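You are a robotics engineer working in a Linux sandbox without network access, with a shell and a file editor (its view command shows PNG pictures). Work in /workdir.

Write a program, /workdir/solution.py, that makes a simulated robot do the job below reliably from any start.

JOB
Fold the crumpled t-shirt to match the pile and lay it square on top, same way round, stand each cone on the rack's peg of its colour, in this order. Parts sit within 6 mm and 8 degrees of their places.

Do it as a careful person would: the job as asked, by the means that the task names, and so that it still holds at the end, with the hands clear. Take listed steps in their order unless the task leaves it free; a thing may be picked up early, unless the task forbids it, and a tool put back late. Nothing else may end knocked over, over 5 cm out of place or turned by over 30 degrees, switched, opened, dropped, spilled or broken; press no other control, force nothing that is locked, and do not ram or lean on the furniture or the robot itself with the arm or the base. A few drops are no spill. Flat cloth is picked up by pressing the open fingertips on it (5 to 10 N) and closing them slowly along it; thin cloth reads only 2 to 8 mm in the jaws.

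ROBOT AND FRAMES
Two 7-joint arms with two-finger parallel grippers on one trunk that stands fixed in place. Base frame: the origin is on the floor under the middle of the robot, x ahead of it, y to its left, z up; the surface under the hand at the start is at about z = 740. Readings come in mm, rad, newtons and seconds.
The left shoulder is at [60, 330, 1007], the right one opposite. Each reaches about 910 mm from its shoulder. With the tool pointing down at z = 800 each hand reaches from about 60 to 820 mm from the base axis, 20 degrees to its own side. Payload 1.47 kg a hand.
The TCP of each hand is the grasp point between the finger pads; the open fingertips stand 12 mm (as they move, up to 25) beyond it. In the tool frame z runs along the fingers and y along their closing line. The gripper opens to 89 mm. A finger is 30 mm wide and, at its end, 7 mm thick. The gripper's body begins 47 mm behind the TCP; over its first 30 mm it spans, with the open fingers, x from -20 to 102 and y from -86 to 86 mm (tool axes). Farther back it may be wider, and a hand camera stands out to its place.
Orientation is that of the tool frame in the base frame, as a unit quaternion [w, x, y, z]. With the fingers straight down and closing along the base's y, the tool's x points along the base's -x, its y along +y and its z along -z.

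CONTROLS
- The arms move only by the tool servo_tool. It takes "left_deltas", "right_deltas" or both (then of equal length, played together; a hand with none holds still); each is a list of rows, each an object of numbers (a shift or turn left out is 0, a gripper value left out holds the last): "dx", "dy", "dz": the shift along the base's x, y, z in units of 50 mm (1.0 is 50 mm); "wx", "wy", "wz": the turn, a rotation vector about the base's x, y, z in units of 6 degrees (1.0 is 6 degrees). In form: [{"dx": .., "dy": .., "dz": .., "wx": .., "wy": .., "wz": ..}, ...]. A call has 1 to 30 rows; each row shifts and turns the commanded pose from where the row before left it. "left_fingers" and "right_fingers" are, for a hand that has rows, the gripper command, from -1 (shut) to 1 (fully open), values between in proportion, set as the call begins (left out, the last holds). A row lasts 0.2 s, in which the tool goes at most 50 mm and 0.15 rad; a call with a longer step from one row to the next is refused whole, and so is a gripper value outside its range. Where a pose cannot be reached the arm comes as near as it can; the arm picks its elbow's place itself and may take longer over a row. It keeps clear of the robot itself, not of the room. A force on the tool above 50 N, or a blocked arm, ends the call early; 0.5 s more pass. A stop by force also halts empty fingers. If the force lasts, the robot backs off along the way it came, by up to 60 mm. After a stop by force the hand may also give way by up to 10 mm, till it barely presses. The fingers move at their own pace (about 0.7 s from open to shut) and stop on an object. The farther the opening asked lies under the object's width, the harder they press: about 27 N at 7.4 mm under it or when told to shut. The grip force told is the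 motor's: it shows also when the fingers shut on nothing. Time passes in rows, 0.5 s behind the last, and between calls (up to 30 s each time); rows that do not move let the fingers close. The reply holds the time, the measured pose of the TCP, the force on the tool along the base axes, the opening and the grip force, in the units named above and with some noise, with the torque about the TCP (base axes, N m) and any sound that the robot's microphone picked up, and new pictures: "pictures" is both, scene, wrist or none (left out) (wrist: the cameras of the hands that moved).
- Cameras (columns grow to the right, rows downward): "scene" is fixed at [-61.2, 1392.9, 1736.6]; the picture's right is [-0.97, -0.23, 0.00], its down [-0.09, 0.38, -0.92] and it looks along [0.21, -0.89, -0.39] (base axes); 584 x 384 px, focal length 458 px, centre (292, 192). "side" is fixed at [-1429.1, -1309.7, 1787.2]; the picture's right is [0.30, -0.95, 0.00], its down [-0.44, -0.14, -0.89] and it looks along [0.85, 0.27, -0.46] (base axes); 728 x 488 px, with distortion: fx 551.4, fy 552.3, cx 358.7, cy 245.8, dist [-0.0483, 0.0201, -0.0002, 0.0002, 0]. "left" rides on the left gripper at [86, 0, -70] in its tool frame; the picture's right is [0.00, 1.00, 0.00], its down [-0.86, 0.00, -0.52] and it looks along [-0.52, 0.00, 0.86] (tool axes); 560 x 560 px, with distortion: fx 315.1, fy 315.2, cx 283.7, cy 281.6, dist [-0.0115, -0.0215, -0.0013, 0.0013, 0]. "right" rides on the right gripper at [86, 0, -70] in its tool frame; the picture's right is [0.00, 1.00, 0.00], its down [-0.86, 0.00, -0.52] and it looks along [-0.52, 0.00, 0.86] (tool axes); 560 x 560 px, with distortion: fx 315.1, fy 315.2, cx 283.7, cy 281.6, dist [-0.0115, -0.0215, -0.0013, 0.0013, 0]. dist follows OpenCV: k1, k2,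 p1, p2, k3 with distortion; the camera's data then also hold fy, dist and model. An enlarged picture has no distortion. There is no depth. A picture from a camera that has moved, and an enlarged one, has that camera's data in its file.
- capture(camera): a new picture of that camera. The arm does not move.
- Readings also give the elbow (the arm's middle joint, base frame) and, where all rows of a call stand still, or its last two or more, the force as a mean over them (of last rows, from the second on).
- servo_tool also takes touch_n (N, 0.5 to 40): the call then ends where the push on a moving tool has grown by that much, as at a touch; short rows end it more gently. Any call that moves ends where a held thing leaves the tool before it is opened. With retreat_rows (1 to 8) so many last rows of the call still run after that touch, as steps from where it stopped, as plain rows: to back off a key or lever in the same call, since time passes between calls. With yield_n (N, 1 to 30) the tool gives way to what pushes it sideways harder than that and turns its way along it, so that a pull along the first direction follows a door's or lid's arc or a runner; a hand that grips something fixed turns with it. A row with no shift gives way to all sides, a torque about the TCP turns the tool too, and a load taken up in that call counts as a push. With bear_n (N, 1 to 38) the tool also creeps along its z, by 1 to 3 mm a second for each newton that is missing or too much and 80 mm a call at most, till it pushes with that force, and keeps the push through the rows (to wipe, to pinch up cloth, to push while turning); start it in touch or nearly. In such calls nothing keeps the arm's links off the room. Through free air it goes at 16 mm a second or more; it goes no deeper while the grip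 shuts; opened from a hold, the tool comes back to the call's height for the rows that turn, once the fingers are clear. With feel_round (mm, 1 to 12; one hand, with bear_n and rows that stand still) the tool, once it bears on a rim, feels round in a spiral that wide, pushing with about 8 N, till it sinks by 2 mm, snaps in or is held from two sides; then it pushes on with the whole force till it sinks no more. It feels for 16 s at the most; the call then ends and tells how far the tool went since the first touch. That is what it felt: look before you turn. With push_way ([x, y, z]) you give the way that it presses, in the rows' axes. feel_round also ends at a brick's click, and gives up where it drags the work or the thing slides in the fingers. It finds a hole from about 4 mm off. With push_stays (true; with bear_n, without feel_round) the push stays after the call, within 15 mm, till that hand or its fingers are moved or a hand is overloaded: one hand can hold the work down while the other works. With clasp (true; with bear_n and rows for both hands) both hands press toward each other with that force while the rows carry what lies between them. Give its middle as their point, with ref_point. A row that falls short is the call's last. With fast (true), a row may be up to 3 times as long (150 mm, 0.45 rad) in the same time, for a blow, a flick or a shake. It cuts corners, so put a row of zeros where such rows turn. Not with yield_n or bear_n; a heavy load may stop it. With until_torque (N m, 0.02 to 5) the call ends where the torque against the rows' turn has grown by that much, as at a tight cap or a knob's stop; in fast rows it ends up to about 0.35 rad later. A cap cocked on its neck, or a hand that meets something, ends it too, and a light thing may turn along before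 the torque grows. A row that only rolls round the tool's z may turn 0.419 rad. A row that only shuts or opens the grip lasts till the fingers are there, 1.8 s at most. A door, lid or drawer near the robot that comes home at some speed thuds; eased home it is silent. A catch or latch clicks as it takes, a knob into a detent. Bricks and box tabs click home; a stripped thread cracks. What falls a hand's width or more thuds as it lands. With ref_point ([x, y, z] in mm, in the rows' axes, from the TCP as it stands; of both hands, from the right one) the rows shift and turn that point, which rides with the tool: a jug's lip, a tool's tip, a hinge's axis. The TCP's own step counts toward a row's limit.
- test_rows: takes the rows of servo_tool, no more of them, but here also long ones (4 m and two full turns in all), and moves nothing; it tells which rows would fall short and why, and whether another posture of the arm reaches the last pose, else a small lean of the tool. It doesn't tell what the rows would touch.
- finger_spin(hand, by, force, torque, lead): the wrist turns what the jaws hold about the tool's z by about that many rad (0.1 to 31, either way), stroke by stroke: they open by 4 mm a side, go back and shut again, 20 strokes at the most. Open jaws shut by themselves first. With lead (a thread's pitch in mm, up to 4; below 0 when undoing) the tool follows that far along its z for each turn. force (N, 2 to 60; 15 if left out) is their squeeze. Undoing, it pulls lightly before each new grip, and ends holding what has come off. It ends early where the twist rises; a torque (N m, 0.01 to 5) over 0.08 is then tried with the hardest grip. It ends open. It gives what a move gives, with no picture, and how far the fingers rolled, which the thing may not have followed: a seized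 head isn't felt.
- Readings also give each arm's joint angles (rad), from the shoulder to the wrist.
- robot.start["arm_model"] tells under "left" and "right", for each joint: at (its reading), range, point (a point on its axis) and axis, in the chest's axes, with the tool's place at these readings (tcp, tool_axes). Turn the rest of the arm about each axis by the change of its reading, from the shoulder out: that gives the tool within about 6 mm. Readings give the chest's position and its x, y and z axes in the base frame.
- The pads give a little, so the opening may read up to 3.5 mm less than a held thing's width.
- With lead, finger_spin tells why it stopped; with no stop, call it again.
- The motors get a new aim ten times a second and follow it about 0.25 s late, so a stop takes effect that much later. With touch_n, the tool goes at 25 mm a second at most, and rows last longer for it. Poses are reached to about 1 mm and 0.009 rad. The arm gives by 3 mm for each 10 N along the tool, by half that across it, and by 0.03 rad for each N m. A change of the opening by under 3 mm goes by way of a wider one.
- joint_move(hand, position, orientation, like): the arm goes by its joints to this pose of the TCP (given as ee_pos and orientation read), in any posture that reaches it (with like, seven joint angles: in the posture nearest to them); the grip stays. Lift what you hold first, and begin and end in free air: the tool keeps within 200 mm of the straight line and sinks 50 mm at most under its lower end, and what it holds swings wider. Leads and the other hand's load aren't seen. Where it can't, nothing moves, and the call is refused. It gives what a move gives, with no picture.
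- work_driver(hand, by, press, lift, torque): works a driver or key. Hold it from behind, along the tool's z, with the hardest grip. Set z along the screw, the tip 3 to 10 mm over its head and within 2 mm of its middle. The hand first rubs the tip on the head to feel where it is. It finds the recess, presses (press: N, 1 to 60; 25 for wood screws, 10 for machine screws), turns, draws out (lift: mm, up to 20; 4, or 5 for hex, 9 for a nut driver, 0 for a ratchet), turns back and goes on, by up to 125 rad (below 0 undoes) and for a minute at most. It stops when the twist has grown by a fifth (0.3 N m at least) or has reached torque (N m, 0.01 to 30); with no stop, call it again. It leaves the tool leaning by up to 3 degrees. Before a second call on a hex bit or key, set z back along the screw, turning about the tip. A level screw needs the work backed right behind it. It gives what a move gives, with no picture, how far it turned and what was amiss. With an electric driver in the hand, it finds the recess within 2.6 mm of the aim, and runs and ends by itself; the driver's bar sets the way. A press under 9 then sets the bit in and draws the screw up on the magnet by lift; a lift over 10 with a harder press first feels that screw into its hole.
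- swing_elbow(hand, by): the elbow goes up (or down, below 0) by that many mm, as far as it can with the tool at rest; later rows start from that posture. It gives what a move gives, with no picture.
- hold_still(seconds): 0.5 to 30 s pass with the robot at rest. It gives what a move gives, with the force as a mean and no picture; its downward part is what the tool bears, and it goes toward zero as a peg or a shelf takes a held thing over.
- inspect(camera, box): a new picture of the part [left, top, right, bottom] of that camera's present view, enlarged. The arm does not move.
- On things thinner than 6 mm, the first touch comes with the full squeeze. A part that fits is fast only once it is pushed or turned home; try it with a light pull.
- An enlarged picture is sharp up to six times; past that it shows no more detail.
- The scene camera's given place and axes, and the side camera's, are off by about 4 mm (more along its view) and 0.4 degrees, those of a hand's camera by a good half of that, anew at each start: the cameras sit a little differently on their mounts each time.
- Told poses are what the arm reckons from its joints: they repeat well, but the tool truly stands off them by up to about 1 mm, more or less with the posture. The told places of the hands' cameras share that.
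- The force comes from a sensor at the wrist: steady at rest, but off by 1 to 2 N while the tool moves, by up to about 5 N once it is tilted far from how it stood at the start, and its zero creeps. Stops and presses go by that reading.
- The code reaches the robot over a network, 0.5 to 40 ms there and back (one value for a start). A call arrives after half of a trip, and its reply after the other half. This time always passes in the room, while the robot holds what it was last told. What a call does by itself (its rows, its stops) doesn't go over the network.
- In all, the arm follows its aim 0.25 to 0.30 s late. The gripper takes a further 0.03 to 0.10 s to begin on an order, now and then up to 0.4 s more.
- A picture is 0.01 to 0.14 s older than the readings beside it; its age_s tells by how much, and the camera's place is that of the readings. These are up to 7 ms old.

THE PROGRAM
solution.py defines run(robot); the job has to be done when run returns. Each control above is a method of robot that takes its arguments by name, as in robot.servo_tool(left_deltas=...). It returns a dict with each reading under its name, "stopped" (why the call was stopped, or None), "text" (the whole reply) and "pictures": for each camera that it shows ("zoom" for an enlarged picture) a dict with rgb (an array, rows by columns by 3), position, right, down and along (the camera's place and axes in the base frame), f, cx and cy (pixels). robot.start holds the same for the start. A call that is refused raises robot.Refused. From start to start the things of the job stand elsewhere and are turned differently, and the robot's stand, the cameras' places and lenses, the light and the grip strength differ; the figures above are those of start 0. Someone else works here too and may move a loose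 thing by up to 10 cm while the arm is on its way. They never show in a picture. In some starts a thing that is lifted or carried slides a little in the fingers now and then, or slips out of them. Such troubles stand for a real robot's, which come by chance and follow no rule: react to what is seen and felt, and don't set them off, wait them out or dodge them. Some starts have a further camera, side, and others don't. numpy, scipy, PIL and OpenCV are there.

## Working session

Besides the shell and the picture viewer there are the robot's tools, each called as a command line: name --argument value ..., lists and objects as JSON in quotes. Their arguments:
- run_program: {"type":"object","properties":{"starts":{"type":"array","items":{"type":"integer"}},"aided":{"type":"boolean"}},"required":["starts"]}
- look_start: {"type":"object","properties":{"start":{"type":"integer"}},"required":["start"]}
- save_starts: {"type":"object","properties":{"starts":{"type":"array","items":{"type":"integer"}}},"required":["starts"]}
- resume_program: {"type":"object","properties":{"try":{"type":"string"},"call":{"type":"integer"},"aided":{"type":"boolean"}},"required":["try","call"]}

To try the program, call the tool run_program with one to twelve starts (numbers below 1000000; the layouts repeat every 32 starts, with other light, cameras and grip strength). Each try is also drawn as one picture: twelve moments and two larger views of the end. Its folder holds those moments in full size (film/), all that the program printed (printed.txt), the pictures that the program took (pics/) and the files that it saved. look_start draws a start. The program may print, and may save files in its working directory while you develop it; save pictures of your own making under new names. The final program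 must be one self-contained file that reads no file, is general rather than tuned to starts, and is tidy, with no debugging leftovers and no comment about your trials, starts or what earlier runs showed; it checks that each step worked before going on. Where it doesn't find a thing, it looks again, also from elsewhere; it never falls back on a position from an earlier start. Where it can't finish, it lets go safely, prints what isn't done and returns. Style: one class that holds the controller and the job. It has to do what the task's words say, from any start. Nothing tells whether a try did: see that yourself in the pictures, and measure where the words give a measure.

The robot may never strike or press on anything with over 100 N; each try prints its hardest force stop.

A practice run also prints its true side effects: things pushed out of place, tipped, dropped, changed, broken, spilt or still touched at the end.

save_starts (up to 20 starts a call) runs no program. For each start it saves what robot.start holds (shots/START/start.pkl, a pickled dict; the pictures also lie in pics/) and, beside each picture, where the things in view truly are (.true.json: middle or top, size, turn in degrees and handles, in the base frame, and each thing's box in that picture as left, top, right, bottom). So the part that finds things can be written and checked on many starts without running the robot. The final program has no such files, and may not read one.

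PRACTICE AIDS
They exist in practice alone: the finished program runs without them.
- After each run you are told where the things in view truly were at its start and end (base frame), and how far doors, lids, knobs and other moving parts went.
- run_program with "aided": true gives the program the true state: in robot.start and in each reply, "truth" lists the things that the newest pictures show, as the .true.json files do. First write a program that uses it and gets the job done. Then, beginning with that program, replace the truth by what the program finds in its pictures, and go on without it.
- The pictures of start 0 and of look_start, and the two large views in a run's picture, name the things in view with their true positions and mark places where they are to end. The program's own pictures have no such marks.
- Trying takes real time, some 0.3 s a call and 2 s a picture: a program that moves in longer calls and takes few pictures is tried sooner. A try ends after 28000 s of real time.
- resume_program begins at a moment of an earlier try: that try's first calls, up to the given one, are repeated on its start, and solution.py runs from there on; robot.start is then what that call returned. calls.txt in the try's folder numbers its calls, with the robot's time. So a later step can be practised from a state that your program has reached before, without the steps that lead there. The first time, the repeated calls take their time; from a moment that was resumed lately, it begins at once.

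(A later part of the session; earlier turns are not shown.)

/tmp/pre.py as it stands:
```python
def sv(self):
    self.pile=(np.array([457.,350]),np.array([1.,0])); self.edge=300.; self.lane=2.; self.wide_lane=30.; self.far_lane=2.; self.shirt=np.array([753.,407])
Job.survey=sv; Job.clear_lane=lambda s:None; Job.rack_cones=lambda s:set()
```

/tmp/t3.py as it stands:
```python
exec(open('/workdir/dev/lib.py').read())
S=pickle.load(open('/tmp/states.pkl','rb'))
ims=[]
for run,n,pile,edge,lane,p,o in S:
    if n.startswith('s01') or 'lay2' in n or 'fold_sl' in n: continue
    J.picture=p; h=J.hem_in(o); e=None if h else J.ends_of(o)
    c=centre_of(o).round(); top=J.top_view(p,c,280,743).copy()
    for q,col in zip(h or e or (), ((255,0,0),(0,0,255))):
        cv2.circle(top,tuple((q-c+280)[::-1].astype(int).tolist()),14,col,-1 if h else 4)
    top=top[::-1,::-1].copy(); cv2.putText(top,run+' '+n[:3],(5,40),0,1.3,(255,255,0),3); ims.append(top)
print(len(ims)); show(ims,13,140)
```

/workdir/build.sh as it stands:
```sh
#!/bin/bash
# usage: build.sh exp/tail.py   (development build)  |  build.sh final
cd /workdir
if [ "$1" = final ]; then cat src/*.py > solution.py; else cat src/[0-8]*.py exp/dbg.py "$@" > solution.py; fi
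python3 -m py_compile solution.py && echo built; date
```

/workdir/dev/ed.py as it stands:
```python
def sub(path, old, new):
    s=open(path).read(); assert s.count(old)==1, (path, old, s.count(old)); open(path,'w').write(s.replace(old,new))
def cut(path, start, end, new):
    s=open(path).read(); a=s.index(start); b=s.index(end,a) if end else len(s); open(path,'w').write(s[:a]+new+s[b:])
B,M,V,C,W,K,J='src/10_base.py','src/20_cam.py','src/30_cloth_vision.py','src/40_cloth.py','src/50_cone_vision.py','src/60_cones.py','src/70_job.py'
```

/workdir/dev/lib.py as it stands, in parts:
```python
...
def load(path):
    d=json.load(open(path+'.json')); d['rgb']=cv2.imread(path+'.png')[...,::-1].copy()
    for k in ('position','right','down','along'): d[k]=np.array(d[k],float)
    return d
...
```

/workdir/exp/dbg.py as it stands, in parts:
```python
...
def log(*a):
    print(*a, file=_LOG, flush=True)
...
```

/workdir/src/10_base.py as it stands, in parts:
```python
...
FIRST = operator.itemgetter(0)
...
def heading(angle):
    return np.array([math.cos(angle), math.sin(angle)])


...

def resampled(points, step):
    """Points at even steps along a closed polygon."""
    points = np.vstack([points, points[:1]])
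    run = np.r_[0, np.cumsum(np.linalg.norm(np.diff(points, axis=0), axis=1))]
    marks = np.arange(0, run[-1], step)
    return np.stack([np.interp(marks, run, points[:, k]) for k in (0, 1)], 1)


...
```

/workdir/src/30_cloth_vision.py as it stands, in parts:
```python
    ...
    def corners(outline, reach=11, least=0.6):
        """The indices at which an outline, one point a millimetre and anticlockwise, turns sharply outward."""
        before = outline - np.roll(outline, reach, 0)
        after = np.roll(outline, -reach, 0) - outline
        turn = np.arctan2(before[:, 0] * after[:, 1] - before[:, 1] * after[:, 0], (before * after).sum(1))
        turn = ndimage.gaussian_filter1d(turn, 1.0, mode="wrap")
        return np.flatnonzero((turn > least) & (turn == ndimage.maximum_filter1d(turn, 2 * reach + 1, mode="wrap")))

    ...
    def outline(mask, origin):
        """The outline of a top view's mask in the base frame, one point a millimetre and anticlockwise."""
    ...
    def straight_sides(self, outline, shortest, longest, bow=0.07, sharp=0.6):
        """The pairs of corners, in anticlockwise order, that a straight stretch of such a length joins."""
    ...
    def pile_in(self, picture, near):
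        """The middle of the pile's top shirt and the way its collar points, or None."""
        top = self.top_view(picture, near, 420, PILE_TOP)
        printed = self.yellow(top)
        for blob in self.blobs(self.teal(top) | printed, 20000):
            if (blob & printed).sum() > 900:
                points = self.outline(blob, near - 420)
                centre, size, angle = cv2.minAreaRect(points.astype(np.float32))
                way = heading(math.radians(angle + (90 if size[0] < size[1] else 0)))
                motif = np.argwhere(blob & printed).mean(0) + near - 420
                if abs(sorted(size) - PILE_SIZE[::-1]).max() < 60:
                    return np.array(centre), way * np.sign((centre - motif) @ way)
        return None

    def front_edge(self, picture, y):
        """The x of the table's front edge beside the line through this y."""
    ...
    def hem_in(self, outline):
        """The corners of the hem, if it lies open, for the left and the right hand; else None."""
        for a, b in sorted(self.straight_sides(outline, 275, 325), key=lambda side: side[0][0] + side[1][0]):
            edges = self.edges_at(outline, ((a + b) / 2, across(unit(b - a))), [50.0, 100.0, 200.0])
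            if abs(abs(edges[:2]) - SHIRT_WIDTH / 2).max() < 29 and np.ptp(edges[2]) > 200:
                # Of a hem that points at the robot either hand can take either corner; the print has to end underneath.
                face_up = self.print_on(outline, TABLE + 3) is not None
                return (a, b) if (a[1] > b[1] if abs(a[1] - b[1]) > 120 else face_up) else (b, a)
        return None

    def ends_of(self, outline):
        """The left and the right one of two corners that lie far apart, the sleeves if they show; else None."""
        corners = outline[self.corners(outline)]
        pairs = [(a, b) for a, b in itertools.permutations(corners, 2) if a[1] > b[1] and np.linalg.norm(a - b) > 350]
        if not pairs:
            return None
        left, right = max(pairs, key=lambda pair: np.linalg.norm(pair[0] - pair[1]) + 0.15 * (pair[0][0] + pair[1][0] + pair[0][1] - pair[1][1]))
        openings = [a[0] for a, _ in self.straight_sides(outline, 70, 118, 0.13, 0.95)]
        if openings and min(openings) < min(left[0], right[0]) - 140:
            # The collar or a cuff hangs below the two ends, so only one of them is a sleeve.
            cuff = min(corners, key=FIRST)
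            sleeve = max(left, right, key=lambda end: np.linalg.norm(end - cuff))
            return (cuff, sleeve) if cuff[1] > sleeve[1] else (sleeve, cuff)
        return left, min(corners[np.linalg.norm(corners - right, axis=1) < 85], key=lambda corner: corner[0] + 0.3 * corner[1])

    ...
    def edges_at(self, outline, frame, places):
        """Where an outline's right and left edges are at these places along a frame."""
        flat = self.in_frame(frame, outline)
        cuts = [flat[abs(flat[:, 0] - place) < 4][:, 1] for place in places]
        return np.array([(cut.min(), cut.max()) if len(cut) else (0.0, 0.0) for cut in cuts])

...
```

```bash
cd /workdir; ./build.sh exp/common.py exp/e16.py exp/v16.py; PRE="$(cat /tmp/pre.py; echo 'variant=lambda j,v:{}')" python3 dev/mock.py runs/022_start72 018 033 052 074 099 123 123 123 140 142 157 159 2>&1 | tail -5; grep -E "step|TROUBLE|variant|size|onpile|shirt_done|SHORT" /tmp/mock/log.txt | cut -c1-140 | head -30; cat dev/mock.py | head -70
```

```text
built
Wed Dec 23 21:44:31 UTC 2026
Not done: the t-shirt does not lie neatly folded on the pile.
variant 7 {}
-- step unravel t0 {'unravel': 1}
-- step spread t16 {'spread': 1}
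-- step spread t48 {'spread': 2}
-- step fold_sleeves t85 {'spread': 2, 'fold_sleeves': 1}
-- step fold_up t104 {'spread': 2, 'fold_sleeves': 1, 'fold_up': 1}
-- step fold_up t125 {'spread': 2, 'fold_sleeves': 1, 'fold_up': 2}
-- step fold_up t137 {'spread': 2, 'fold_sleeves': 1, 'fold_up': 3}
-- step fold_up t144 {'spread': 2, 'fold_sleeves': 1, 'fold_up': 4}
-- step stack t169 {'spread': 2, 'fold_sleeves': 1, 'fold_up': 4, 'stack': 1}
size [238. 205.]
onpile [-121.  -88.] [121. 111.]
shirt_done False
"""kinematic mock: python3 dev/mock.py RUN n1 n2 ... (captures of the hands return these recorded pictures in turn)"""
import sys,os,pickle,json,glob,math,numpy as np,cv2
from scipy.spatial.transform import Rotation as Rot
run=os.path.abspath(sys.argv[1]); seq=sys.argv[2:]
def load(name):
    path=f'{run}/pics/{name}'; d=json.load(open(path+'.json')); d['rgb']=cv2.imread(path+'.png')[...,::-1].copy()
    for k in ('position','right','down','along'): d[k]=np.array(d[k],float)
    return d
class Robot:
    class Refused(Exception): pass
    def __init__(s):
        n=int(run.split('start')[-1])%32
        s.start=pickle.load(open(f'/workdir/shots/{n}/start.pkl','rb'))
        s.start['truth']=sum([json.load(open(f))['things'] for f in glob.glob(f'/workdir/shots/{n}/pics/*.true.json')],[])
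        s.st={k:v for k,v in s.start.items()}; s.yaw={h:sd*(s.st[h+'_joint angles'][6]+math.pi)+math.atan2(s.st[h+'_ee_pos'][1]-sd*330,s.st[h+'_ee_pos'][0]-60) for h,sd in(('left',1),('right',-1))}; s.yaw={h:round(v/2/math.pi)*2*math.pi for h,v in s.yaw.items()}; s.t=0
    def reply(s,pics={}):
        r=dict(s.st); r.update(stopped=None,text='',pictures=pics,time=s.t); return r
    def servo_tool(s,pictures='none',fast=False,**a):
        for h,side in (('left',1),('right',-1)):
            rows=a.get(h+'_deltas')
            if not rows: continue
            assert len(rows)<=30
            p=np.array(s.st[h+'_ee_pos'],float); w,x,y,z=s.st[h+'_orientation']; R=Rot.from_quat([x,y,z,w])
            for r in rows:
                d=np.array([r.get(k,0) for k in('dx','dy','dz')])*50; v=np.radians(np.array([r.get(k,0) for k in('wx','wy','wz')])*6)
                assert np.linalg.norm(d)<=50.01*(3 if fast else 1) and np.linalg.norm(v)<=0.1501*(3 if fast else 1),r
                p+=d; R=Rot.from_rotvec(v)*R; s.yaw[h]+=v[2]
            s.t+=0.2*len(rows)
            x,y,z,w=R.as_quat(); s.st[h+'_ee_pos']=p.tolist(); s.st[h+'_orientation']=[w,x,y,z]
            az=math.atan2(p[1]-side*330,p[0]-60); s.st[h+'_joint angles']=[0,0,0,0,0,0,side*(s.yaw[h]-az)-math.pi]
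            if abs(s.st[h+'_joint angles'][6])>3.1: print('YAW LIMIT',h,p,s.yaw[h])
            if h+'_fingers' in a: s.st[h+'_gripper_width']=max(2.5,(a[h+'_fingers']+1)*44.5)
        pics={}
        if pictures=='wrist': pics={h:load('001_'+h) for h in('left','right')}
        return s.reply(pics)
    def capture(s,camera):
        if camera in('scene','side'): return s.reply({camera:load('000_scene')})
        n=seq.pop(0) if len(seq)>1 else seq[0]
        return s.reply({camera:load(n+'_left' if os.path.exists(f'{run}/pics/{n}_left.json') else n+'_right')})
    def joint_move(s,hand,position,orientation,like=None):
        s.st[hand+'_ee_pos']=position; s.st[hand+'_orientation']=orientation; return s.reply()
    def __getattr__(s,n): return lambda **a: s.reply()
os.makedirs('/tmp/mock',exist_ok=True); os.chdir('/tmp/mock')
g={}; exec(compile(open('/workdir/solution.py').read(),'/workdir/solution.py','exec'),g)
if os.environ.get('PRE'): exec(os.environ['PRE'],g)
g['run'](Robot())
```

```bash
cd /workdir; ls runs/023_start104/pics | grep png | tail -24 | tr '\n' ' '; N=$(ls runs/023_start104/pics | grep png | tail -24 | cut -c1-3 | tr '\n' ' '); set -- $N; echo; grep -c ca0 runs/023_start104/log.txt; python3 - <<'E'
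exec(open('/workdir/dev/lib.py').read())
run='/workdir/runs/023_start104'
files=sorted(f[:-5] for f in glob.glob(run+'/pics/*.json') if not os.path.basename(f).startswith('000') and 'true' not in f)
k=-1
for l in open(run+'/log.txt'):
    if re.match(r'#\d+ ca0',l): k+=1
    elif l.startswith('== s'): print(l.split()[1],os.path.basename(files[k]),end='; ')
E
```

```text
208_left.png 222_left.png 238_left.png 255_left.png 257_left.png 268_left.png 283_left.png 300_left.png 304_right.png 306_right.png 314_right.png 325_right.png 327_right.png 335_right.png 346_right.png 348_right.png 356_right.png 366_right.png 369_right.png 377_right.png 387_right.png 389_right.png 398_right.png 408_right.png 
42
s01_unravel 018_left; s02_spread 033_left; s03_spread 052_left; s04_spread 069_left; s05_spread 088_left; s06_spread 108_left; s07_spread 128_left; s08_spread 146_left; s09_unravel 165_left; s10_spread 176_left; s11_spread 193_left; s12_spread 208_left; s13_spread 222_left; s14_spread 238_left; s15_fold_sleeves 255_left; s16_unravel 257_left; s17_spread 268_left; s18_spread 283_left; 
```

```bash
cd /workdir; PRE="$(cat /tmp/pre.py; echo 'variant=lambda j,v:{}; PATIENCE=150')" python3 dev/mock.py runs/023_start104 018 128 283 255 257 268 268 283 2>&1 | tail -5; sed 's/ F[-0-9,]* J[-0-9.,]*//g' /tmp/mock/log.txt | grep -v "ca0\|se[123] " | cut -c1-110 | sed -n 10,70p
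```

```text
Not done: the t-shirt does not lie neatly folded on the pile.
#11 se7 t16 | L 398,-122,939 y48 l0,0 w16.0  ['']
-- step spread t16 {'spread': 1}
#12 se7 t17 | L 516,2,1190 y180 l15,-0 w89.0  ['']
== s02_spread {'centre': [753.0, 407.0, 772.0], 'lies_open': 0.21, 'top_z': 851.0}
#14 se7 t20 | L 725,272,994 y156 l2,-0 w89.0 | R 460,-70,994 y-225 l-0,0 w88.8  ['']
#15 se6 t22 | L 726,272,768 y156 l-0,0 w24.0 | R 460,-70,768 y-225 l-0,0 w24.0  ['']
#19 se17 t31 | L 320,190,1130 y180 l-0,-17 w2.5 | R 320,-230,1130 y-180 l-0,17 w2.5  ['']
#25 se13 t43 | L 720,275,773 y180 l0,-17 w2.5 | R 720,-215,773 y-180 l0,17 w2.5  ['']
#27 se7 t46 | L 720,275,943 y180 l0,-17 w16.0 | R 720,-215,943 y-180 l0,17 w16.0  ['']
-- step spread t46 {'spread': 2}
#28 se7 t49 | L 516,2,1190 y180 l15,0 w89.0 | R 300,-620,1100 y-214 l-0,-0 w16.0  ['']
== s03_spread {'centre': [753.0, 407.0, 772.0], 'lies_open': 0.21, 'top_z': 851.0}
#30 se8 t52 | L 463,-161,994 y186 l-0,-0 w89.0 | R 720,-133,994 y-174 l5,1 w16.0  ['']
#31 se6 t54 | L 463,-161,768 y186 l-0,-0 w27.0 | R 722,-132,768 y-174 l-0,-0 w27.0  ['']
#35 se27 t67 | L 250,129,1220 y90 l0,-6 w2.5 | R 250,-125,1220 y-270 l0,6 w2.5  ['']
#41 se16 t80 | L 735,152,770 y90 l0,-6 w2.5 | R 735,-148,770 y-270 l-0,6 w2.5  ['']
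#43 se7 t83 | L 760,153,940 y90 l8,-8 w16.0 | R 760,-149,940 y-270 l8,8 w16.0  ['']
-- step fold_sleeves t83 {'spread': 2, 'fold_sleeves': 1}
#44 se8 t86 | L 516,2,1190 y180 l15,-0 w89.0 | R 300,-620,1100 y-214 l0,0 w16.0  ['']
== s04_fold_sleeves {'centre': [753.0, 407.0, 772.0], 'lies_open': 0.21, 'top_z': 851.0}
-- step unravel t86 {'spread': 2, 'fold_sleeves': 1, 'unravel': 1}
== s05_unravel {'centre': [753.0, 407.0, 772.0], 'lies_open': 0.21, 'top_z': 851.0}
#48 se4 t87 | L 743,157,994 y128 l8,-2 w89.0  ['']
#49 se6 t88 | L 747,156,768 y128 l-0,0 w24.0  ['']
#53 se30 t96 | L 390,-128,769 y225 l-0,-0 w2.5  ['']
#55 se7 t97 | L 367,-141,939 y225 l-0,-0 w16.0  ['']
-- step spread t97 {'spread': 1}
#56 se4 t98 | L 516,2,1190 y180 l15,0 w89.0  ['']
== s06_spread {'centre': [753.0, 407.0, 772.0], 'lies_open': 0.21, 'top_z': 851.0}
-- step unravel t98 {'spread': 1, 'unravel': 1}
#58 se8 t100 | L 300,620,1100 y214 l0,0 w89.0  ['']
#59 se8 t103 | L 300,620,1100 y214 l0,0 w89.0 | R 505,-2,1190 y-180 l15,0 w89.0  ['']
== s07_unravel {'centre': [753.0, 407.0, 772.0], 'lies_open': 0.21, 'top_z': 851.0}
#61 se8 t104 | R 300,-620,1100 y-214 l0,-0 w89.0  ['']
#62 se7 t107 | L 641,113,994 y152 l-0,0 w89.0 | R 300,-620,1100 y-214 l0,-0 w89.0  ['']
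#63 se6 t108 | L 641,113,768 y152 l-0,0 w24.0  ['']
#67 se28 t115 | L 390,-128,769 y225 l-0,-0 w2.5  ['']
#69 se7 t117 | L 367,-141,939 y225 l-0,-0 w16.0  ['']
-- step spread t117 {'spread': 1}
#70 se4 t118 | L 516,2,1190 y180 l15,-0 w89.0  ['']
== s08_spread {'centre': [753.0, 407.0, 772.0], 'lies_open': 0.21, 'top_z': 851.0}
#72 se8 t121 | L 463,-161,994 y186 l-0,-0 w89.0 | R 720,-133,994 y-174 l5,1 w89.0  ['']
#73 se6 t123 | L 463,-161,768 y186 l-0,-0 w27.0 | R 722,-132,768 y-174 l-0,-0 w27.0  ['']
#77 se27 t136 | L 250,129,1220 y90 l0,-6 w2.5 | R 250,-125,1220 y-270 l0,6 w2.5  ['']
#83 se16 t149 | L 735,152,770 y90 l0,-6 w2.5 | R 735,-148,770 y-270 l-0,6 w2.5  ['']
#85 se7 t152 | L 760,153,940 y90 l8,-8 w16.0 | R 760,-149,940 y-270 l8,8 w16.0  ['']
shirt_done False
#86 se8 t155 | L 457,99,882 y90 l-0,26 w16.0 | R 300,-620,1100 y-214 l0,0 w16.0  ['']
== z_side {'name': 'teal t-shirt', 'centre': [753.0, 407.0, 772.0], 'corners': [[649.0, 450.0, 744.0], [810.0,
#89 se7 t158 | L 300,620,1100 y214 l0,-0 w16.0 | R 300,-620,1100 y-214 l0,0 w16.0  ['']
```

```bash
cd /workdir; python3 - <<'E'
exec(open('dev/ed.py').read())
cut(V,"                # Of a hem that points at the robot","        return None\n\n    def ends_of","                return left_first(a, b)\n")
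sub(V,"return (cuff, sleeve) if cuff[1] > sleeve[1] else (sleeve, cuff)","return left_first(cuff, sleeve)")
sub(V,"pairs = [(a, b) for a, b in itertools.permutations(corners, 2) if a[1] > b[1] and np.linalg.norm(a - b) > 350]","pairs = [left_first(a, b) for a, b in itertools.combinations(corners, 2) if np.linalg.norm(a - b) > 350]")
sub(B,"def resampled(",'''def left_first(*points):
    """Points in the order in which the robot sees them from left to right."""
    return sorted(points, key=bearing, reverse=True)


def resampled(''')
E
cp dev/v.jpg /tmp/v_old.jpg; python3 /tmp/t3.py; ./build.sh exp/common.py exp/e16.py exp/v16.py;  PRE="$(cat /tmp/pre.py; echo 'variant=lambda j,v:{}; PATIENCE=150')" python3 dev/mock.py runs/023_start104 018 128 283 255 257 268 268 283 2>&1 | tail -5
```

```text
102
built
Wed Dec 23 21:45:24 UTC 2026
Not done: the t-shirt does not lie neatly folded on the pile.
```

View /workdir/dev/v.jpg

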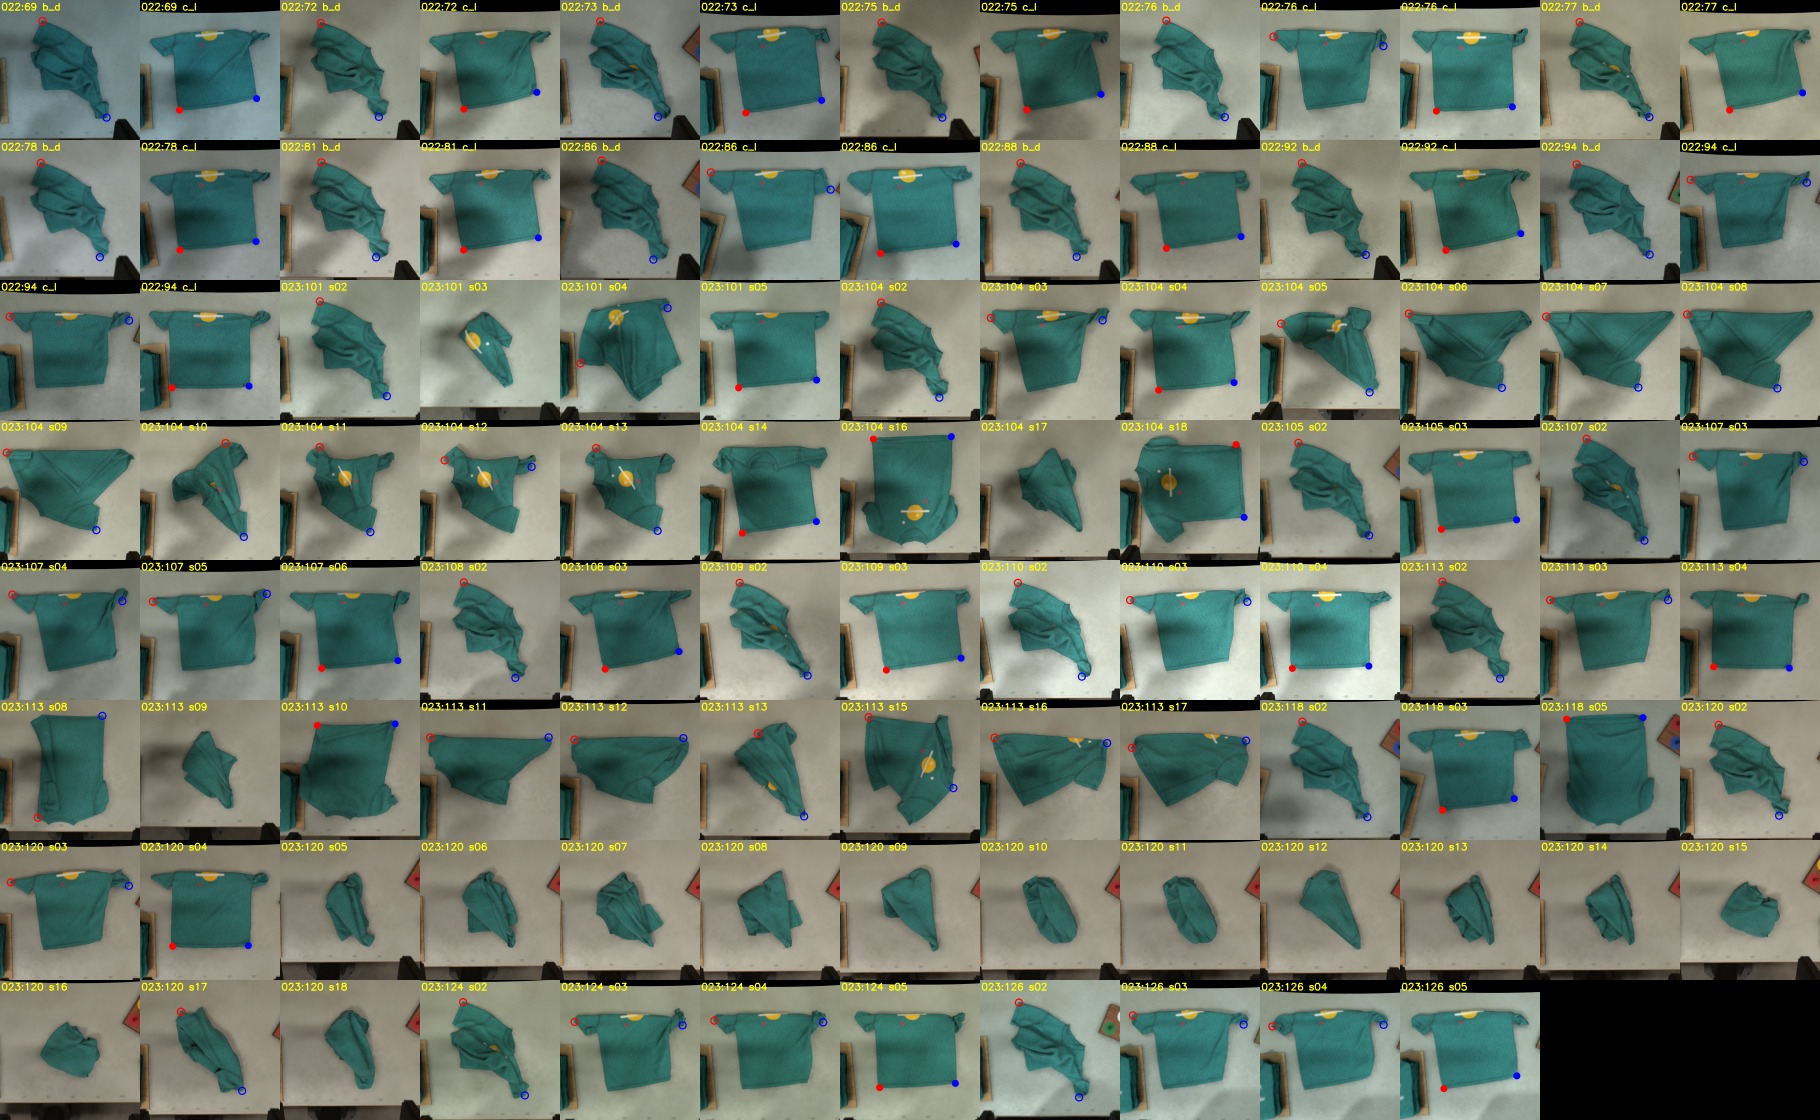

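```bash
cd /workdir; python3 - <<'E'
exec(open('dev/ed.py').read())
cut(V,"        openings = [a[0] for a, _","        return left, min(corners[np","""        nearest, below = min(corners, key=FIRST), min(left[0], right[0]) - 140
        opening = any(a[0] < below for a, _ in self.straight_sides(outline, 70, 118, 0.13, 0.95))
        if nearest[0] < below and (opening or np.ptp(outline[outline[:, 0] < below + 30][:, 1]) < 0):
            pass
""")
cut(V,"        if nearest[0] < below and","        return left, min(corners[np","""        pointed = np.ptp(outline[outline[:, 0] < nearest[0] + 75][:, 1]) < 200
        if nearest[0] < below and (opening or pointed):
            # What trails behind the two ends is not the hem, so they are a sleeve and a corner of the hem.
            return left_first(nearest, max(left, right, key=lambda end: np.linalg.norm(end - nearest)))
""")
E
cat > /tmp/t4.py <<'E'
exec(open('/workdir/dev/lib.py').read())
S=pickle.load(open('/tmp/states.pkl','rb'))
for run,n,pile,edge,lane,p,o in S:
    if n.startswith(('s01','s02')) or 'lay2' in n or 'fold_sl' in n or 'drag' in n or J.hem_in(o): continue
    e=J.ends_of(o)
    if e: print(run,n[:3],'%.0f'%np.ptp(o[o[:,0]<o[:,0].min()+75][:,1]), 'NEAR' if min(e[0][0],e[1][0])<o[:,0].min()+40 else '',end=' | ')
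E
python3 /tmp/t4.py
```

```text
022:76 c_l 256  | 022:86 c_l 276  | 022:94 c_l 255  | 022:94 c_l 287  | 023:101 s04 150 NEAR | 023:104 s03 224  | 023:104 s05 144 NEAR | 023:104 s06 243 NEAR | 023:104 s07 244 NEAR | 023:104 s08 239 NEAR | 023:104 s09 239 NEAR | 023:104 s10 115 NEAR | 023:104 s11 165 NEAR | 023:104 s12 180 NEAR | 023:104 s13 189 NEAR | 023:107 s03 267  | 023:107 s04 287  | 023:107 s05 299  | 023:110 s03 267  | 023:113 s03 263  | 023:113 s08 273 NEAR | 023:113 s11 231  | 023:113 s12 250  | 023:113 s13 111 NEAR | 023:113 s15 151 NEAR | 023:113 s16 342  | 023:113 s17 199 NEAR | 023:120 s03 247  | 023:120 s17 114 NEAR | 023:124 s03 263  | 023:124 s04 281  | 023:126 s03 259  | 023:126 s04 286  | 
```

```bash
cd /workdir; python3 - <<'E'
exec(open('dev/ed.py').read())
sub(V,"pointed = np.ptp(outline[outline[:, 0] < nearest[0] + 75][:, 1]) < 200","pointed = np.ptp(self.edges_at(outline, (outline.max(0), heading(math.pi)), [260.0])) < 130")
E
python3 /tmp/t4.py; ./build.sh exp/common.py exp/e16.py exp/v16.py;  PRE="$(cat /tmp/pre.py; echo 'variant=lambda j,v:{}; PATIENCE=150')" python3 dev/mock.py runs/023_start104 018 128 283 255 257 268 268 283 2>&1 | tail -5
```

```text
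022:76 c_l 256  | 022:86 c_l 276  | 022:94 c_l 255  | 022:94 c_l 287  | 023:101 s04 150  | 023:104 s03 224  | 023:104 s05 144 NEAR | 023:104 s06 243 NEAR | 023:104 s07 244 NEAR | 023:104 s08 239 NEAR | 023:104 s09 239 NEAR | 023:104 s10 115 NEAR | 023:104 s11 165 NEAR | 023:104 s12 180  | 023:104 s13 189 NEAR | 023:107 s03 267  | 023:107 s04 287  | 023:107 s05 299  | 023:110 s03 267  | 023:113 s03 263  | 023:113 s08 273 NEAR | 023:113 s11 231 NEAR | 023:113 s12 250 NEAR | 023:113 s13 111 NEAR | 023:113 s15 151  | 023:113 s16 342 NEAR | 023:113 s17 199 NEAR | 023:120 s03 247  | 023:120 s17 114 NEAR | 023:124 s03 263  | 023:124 s04 281  | 023:126 s03 259  | 023:126 s04 286  | built
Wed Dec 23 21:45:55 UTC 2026
Not done: the t-shirt does not lie neatly folded on the pile.
```

run_program --starts '[128,129,130,132,138,147,148,151,134,146,149,157]' --aided true

```text
start 128: the program crashed; ended at 129 s after 76 calls; force stops 0; side effects: none; picture: runs/024_start128/film.png
truly, at the start (base frame, mm): teal t-shirt middle [755.0, 465.0, 772.0], its own corners (two of the hem, then the upper outer ends) [[677.0, 475.0, 741.0], [749.0, 470.0, 741.0], [786.0, 359.0, 741.0], [715.0, 550.0, 741.0]], the middle of its top edge [834.0, 428.0, 745.0], 21% lying open; peg rack middle [604.0, -311.0, 768.0], turned -151.0 degrees; batch thread cone middle [505.0, -545.0, 782.0], turned -40.0 degrees; batch thread cone middle [346.0, -458.0, 788.0], turned 17.0 degrees; batch thread cone middle [376.0, -222.0, 782.0], turned 9.0 degrees; batch thread cone middle [310.0, -146.0, 782.0], turned -31.0 degrees; batch thread cone middle [306.0, -356.0, 788.0], turned -132.0 degrees; thread board middle [368.0, -372.0, 743.0], turned -83.0 degrees; folded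 teal t-shirt middle [410.0, 373.0, 798.0], turned -91.0 degrees; folded teal t-shirt middle [414.0, 366.0, 777.0], turned -90.0 degrees; folded teal t-shirt middle [415.0, 374.0, 756.0], turned -93.0 degrees; t-shirt board middle [414.0, 372.0, 743.0], turned -92.0 degrees
truly, at the end (base frame, mm): teal t-shirt middle [519.0, -7.0, 754.0], its own corners (two of the hem, then the upper outer ends) [[714.0, 72.0, 742.0], [533.0, -29.0, 741.0], [346.0, -97.0, 767.0], [692.0, 121.0, 755.0]], the middle of its top edge [537.0, -48.0, 761.0], 34% lying open; peg rack middle [604.0, -311.0, 768.0], turned -151.0 degrees; batch thread cone middle [505.0, -545.0, 782.0], turned -40.0 degrees; batch thread cone middle [346.0, -458.0, 788.0], turned 17.0 degrees; batch thread cone middle [398.0, -541.0, 782.0], turned 10.0 degrees; batch thread cone middle [579.0, -484.0, 782.0], turned -32.0 degrees; batch thread cone middle [306.0, -356.0, 788.0], turned -132.0 degrees; thread board middle [368.0, -372.0, 743.0], turned -83.0 degrees; folded teal t-shirt middle [410.0, 373.0, 798.0], turned -91.0 degrees; folded teal t-shirt middle [414.0, 366.0, 777.0], turned -90.0 degrees; folded teal t-shirt middle [415.0, 374.0, 756.0], turned -93.0 degrees; t-shirt board middle [414.0, 372.0, 743.0], turned -92.0 degrees
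Traceback (most recent call last):
  File "solution.py", line 1549, in run
    Job(robot).do()
    ~~~~~~~~~~~~~^^
  File "solution.py", line 1428, in do
    self.fold_shirt()
    ~~~~~~~~~~~~~~~^^
  File "solution.py", line 1545, in _shirt_dbg
    _shirt(self)
    ~~~~~~^^^^^^
  File "solution.py", line 1413, in fold_shirt
    step = step()
  File "solution.py", line 1511, in step
    return inner(self)
  File "solution.py", line 1346, in spread
    self.lay_by_ends(outline, *ends)
    ~~~~~~~~~~~~~~~~^^^^^^^^^^^^^^^^
  File "solution.py", line 690, in lay_by_ends
    span = self.stretch(hanging, span + 5, 15, 480)
  File "solution.py", line 1560, in lose
    drop(j, hand); j.carry_both([station(span)])
                   ~~~~~~~~~~~~^^^^^^^^^^^^^^^^^
  File "solution.py", line 662, in carry_both
    self.carry({hand: [station[hand] for station in stations] for hand in HANDS}, speed, **options)
    ~~~~~~~~~~^^^^^^^^^^^^^^^^^^^^^^^^^^^^^^^^^^^^^^^^^^^^^^^^^^^^^^^^^^^^^^^^^^^^^^^^^^^^^^^^^^^^^
  File "solution.py", line 597, in carry
    raise Trouble("the cloth got away")
          ~~~~~~~^^^^^^^^^^^^^^^^^^^^^^
  File "solution.py", line 1589, in <lambda>
    Trouble.__init__ = lambda self, m: (_T(self, m), log('== TROUBLE', m))[0]
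                                        ~~^^^^^^^^^
  File "solution.py", line 1497, in <lambda>
    Trouble.__init__ = lambda self, m: (_T(self, m), log('== TROUBLE', m), print(m))[0]
                                        ~~^^^^^^^^^
  File "solution.py", line 1497, in <lambda>
    Trouble.__init__ = lambda self, m: (_T(self, m), log('== TROUBLE', m), print(m))[0]
                                        ~~^^^^^^^^^
  File "solution.py", line 1497, in <lambda>
    Trouble.__init__ = lambda self, m: (_T(self, m), log('== TROUBLE', m), print(m))[0]
                                        ~~^^^^^^^^^
RecursionError: maximum recursion depth exceeded

start 129: the program crashed; ended at 63 s after 44 calls; force stops 0; side effects: none; picture: runs/024_start129/film.png
truly, at the start (base frame, mm): teal t-shirt middle [686.0, 506.0, 772.0], its own corners (two of the hem, then the upper outer ends) [[607.0, 517.0, 741.0], [680.0, 511.0, 741.0], [715.0, 399.0, 741.0], [647.0, 592.0, 741.0]], the middle of its top edge [763.0, 467.0, 745.0], 21% lying open; peg rack middle [551.0, -276.0, 768.0], turned -137.0 degrees; batch thread cone middle [236.0, -291.0, 786.0], turned 62.0 degrees; batch thread cone middle [270.0, -145.0, 782.0], turned -52.0 degrees; batch thread cone middle [311.0, -154.0, 756.0], turned 4.0 degrees; batch thread cone middle [364.0, -531.0, 782.0], turned 146.0 degrees; batch thread cone middle [279.0, -499.0, 755.0], turned 179.0 degrees; thread board middle [317.0, -325.0, 743.0], turned -90.0 degrees; folded teal t-shirt middle [360.0, 468.0, 798.0], turned -85.0 degrees
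truly, at the end (base frame, mm): teal t-shirt middle [686.0, 506.0, 772.0], its own corners (two of the hem, then the upper outer ends) [[607.0, 517.0, 741.0], [680.0, 511.0, 741.0], [715.0, 399.0, 741.0], [647.0, 592.0, 741.0]], the middle of its top edge [763.0, 467.0, 745.0], 21% lying open; peg rack middle [551.0, -276.0, 768.0], turned -137.0 degrees; batch thread cone middle [236.0, -291.0, 786.0], turned 62.0 degrees; batch thread cone middle [445.0, -426.0, 782.0], turned -53.0 degrees; batch thread cone middle [313.0, -160.0, 757.0], turned 8.0 degrees; batch thread cone middle [364.0, -531.0, 782.0], turned 146.0 degrees; batch thread cone middle [279.0, -499.0, 755.0], turned 179.0 degrees; thread board middle [317.0, -325.0, 743.0], turned -90.0 degrees; folded teal t-shirt middle [360.0, 468.0, 798.0], turned -85.0 degrees; folded teal t-shirt middle [366.0, 467.0, 777.0], turned -84.0 degrees; folded teal t-shirt middle [364.0, 469.0, 756.0], turned -86.0 degrees; t-shirt board middle [364.0, 468.0, 743.0], turned -85.0 degrees
Traceback (most recent call last):
  File "solution.py", line 1549, in run
    Job(robot).do()
    ~~~~~~~~~~~~~^^
  File "solution.py", line 1427, in do
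    self.clear_lane()
    ~~~~~~~~~~~~~~~^^
  File "solution.py", line 1282, in clear_lane
    self.work_through([colour for colour, cone in self.cones.items()
    ~~~~~~~~~~~~~~~~~^^^^^^^^^^^^^^^^^^^^^^^^^^^^^^^^^^^^^^^^^^^^^^^
  File "solution.py", line 1270, in work_through
    step(colour)
    ~~~~^^^^^^^^
  File "solution.py", line 1280, in park
    self.set_down(colour, spot, self.take_upright(colour, np.array([*spot, TABLE])))
                                ~~~~~~~~~~~~~~~~~^^^^^^^^^^^^^^^^^^^^^^^^^^^^^^^^^^
  File "solution.py", line 1218, in take_upright
    tilt = self.take_cone(colour, goal)
  File "solution.py", line 1169, in take_cone
    self.carry_cone(colour, shifted(self.pose("right"), dz=110))
    ~~~~~~~~~~~~~~~^^^^^^^^^^^^^^^^^^^^^^^^^^^^^^^^^^^^^^^^^^^^^
  File "solution.py", line 1142, in carry_cone
    raise Trouble("the %s cone got away" % colour)
          ~~~~~~~^^^^^^^^^^^^^^^^^^^^^^^^^^^^^^^^^
  File "solution.py", line 1589, in <lambda>
    Trouble.__init__ = lambda self, m: (_T(self, m), log('== TROUBLE', m))[0]
                                        ~~^^^^^^^^^
  File "solution.py", line 1497, in <lambda>
    Trouble.__init__ = lambda self, m: (_T(self, m), log('== TROUBLE', m), print(m))[0]
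                                        ~~^^^^^^^^^
  File "solution.py", line 1497, in <lambda>
    Trouble.__init__ = lambda self, m: (_T(self, m), log('== TROUBLE', m), print(m))[0]
                                        ~~^^^^^^^^^
  File "solution.py", line 1497, in <lambda>
    Trouble.__init__ = lambda self, m: (_T(self, m), log('== TROUBLE', m), print(m))[0]
                                        ~~^^^^^^^^^
RecursionError: maximum recursion depth exceeded

start 130: the program crashed; ended at 190 s after 112 calls; force stops 0; side effects: none; picture: runs/024_start130/film.png
truly, at the start (base frame, mm): teal t-shirt middle [720.0, 318.0, 772.0], its own corners (two of the hem, then the upper outer ends) [[643.0, 334.0, 741.0], [715.0, 323.0, 741.0], [743.0, 210.0, 741.0], [687.0, 407.0, 741.0]], the middle of its top edge [795.0, 275.0, 745.0], 21% lying open; peg rack middle [626.0, -434.0, 768.0], turned 99.0 degrees; batch thread cone middle [393.0, -318.0, 782.0], turned 147.0 degrees; batch thread cone middle [270.0, -353.0, 782.0], turned -171.0 degrees; batch thread cone middle [404.0, -633.0, 782.0], turned 167.0 degrees; batch thread cone middle [472.0, -441.0, 782.0], turned -50.0 degrees; batch thread cone middle [493.0, -349.0, 782.0], turned -179.0 degrees; thread board middle [367.0, -475.0, 743.0], turned -90.0 degrees; elastic spindle middle [437.0, -840.0, 768.0], turned -90.0 degrees; folded teal t-shirt middle [428.0, 299.0, 798.0], turned -93.0 degrees; folded teal t-shirt middle [431.0, 290.0, 777.0], turned -92.0 degrees; folded teal t-shirt middle [433.0, 299.0, 756.0], turned -94.0 degrees; t-shirt board middle [432.0, 297.0, 743.0], turned -93.0 degrees
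truly, at the end (base frame, mm): teal t-shirt middle [527.0, -48.0, 751.0], its own corners (two of the hem, then the upper outer ends) [[448.0, -116.0, 742.0], [322.0, -205.0, 749.0], [586.0, -30.0, 768.0], [677.0, 122.0, 743.0]], the middle of its top edge [696.0, -14.0, 753.0], 47% lying open; peg rack middle [626.0, -434.0, 768.0], turned 99.0 degrees; batch thread cone middle [494.0, -529.0, 782.0], turned 147.0 degrees; batch thread cone middle [316.0, -663.0, 782.0], turned -171.0 degrees; batch thread cone middle [404.0, -633.0, 782.0], turned 167.0 degrees; batch thread cone middle [472.0, -441.0, 782.0], turned -50.0 degrees; batch thread cone middle [546.0, -615.0, 782.0], turned -176.0 degrees; thread board middle [367.0, -475.0, 743.0], turned -90.0 degrees
Traceback (most recent call last):
  File "solution.py", line 1549, in run
    Job(robot).do()
    ~~~~~~~~~~~~~^^
  File "solution.py", line 1428, in do
    self.fold_shirt()
    ~~~~~~~~~~~~~~~^^
  File "solution.py", line 1545, in _shirt_dbg
    _shirt(self)
    ~~~~~~^^^^^^
  File "solution.py", line 1413, in fold_shirt
    step = step()
  File "solution.py", line 1511, in step
    return inner(self)
  File "solution.py", line 1342, in spread
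    self.lay_by_hem(outline, *hem)
    ~~~~~~~~~~~~~~~^^^^^^^^^^^^^^^
  File "solution.py", line 716, in lay_by_hem
    span = self.stretch(hanging, span - 6, 8, 290)
  File "solution.py", line 1560, in lose
    drop(j, hand); j.carry_both([station(span)])
                   ~~~~~~~~~~~~^^^^^^^^^^^^^^^^^
  File "solution.py", line 662, in carry_both
    self.carry({hand: [station[hand] for station in stations] for hand in HANDS}, speed, **options)
    ~~~~~~~~~~^^^^^^^^^^^^^^^^^^^^^^^^^^^^^^^^^^^^^^^^^^^^^^^^^^^^^^^^^^^^^^^^^^^^^^^^^^^^^^^^^^^^^
  File "solution.py", line 597, in carry
    raise Trouble("the cloth got away")
          ~~~~~~~^^^^^^^^^^^^^^^^^^^^^^
  File "solution.py", line 1589, in <lambda>
    Trouble.__init__ = lambda self, m: (_T(self, m), log('== TROUBLE', m))[0]
                                        ~~^^^^^^^^^
  File "solution.py", line 1497, in <lambda>
    Trouble.__init__ = lambda self, m: (_T(self, m), log('== TROUBLE', m), print(m))[0]
                                        ~~^^^^^^^^^
  File "solution.py", line 1497, in <lambda>
    Trouble.__init__ = lambda self, m: (_T(self, m), log('== TROUBLE', m), print(m))[0]
                                        ~~^^^^^^^^^
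  File "solution.py", line 1497, in <lambda>
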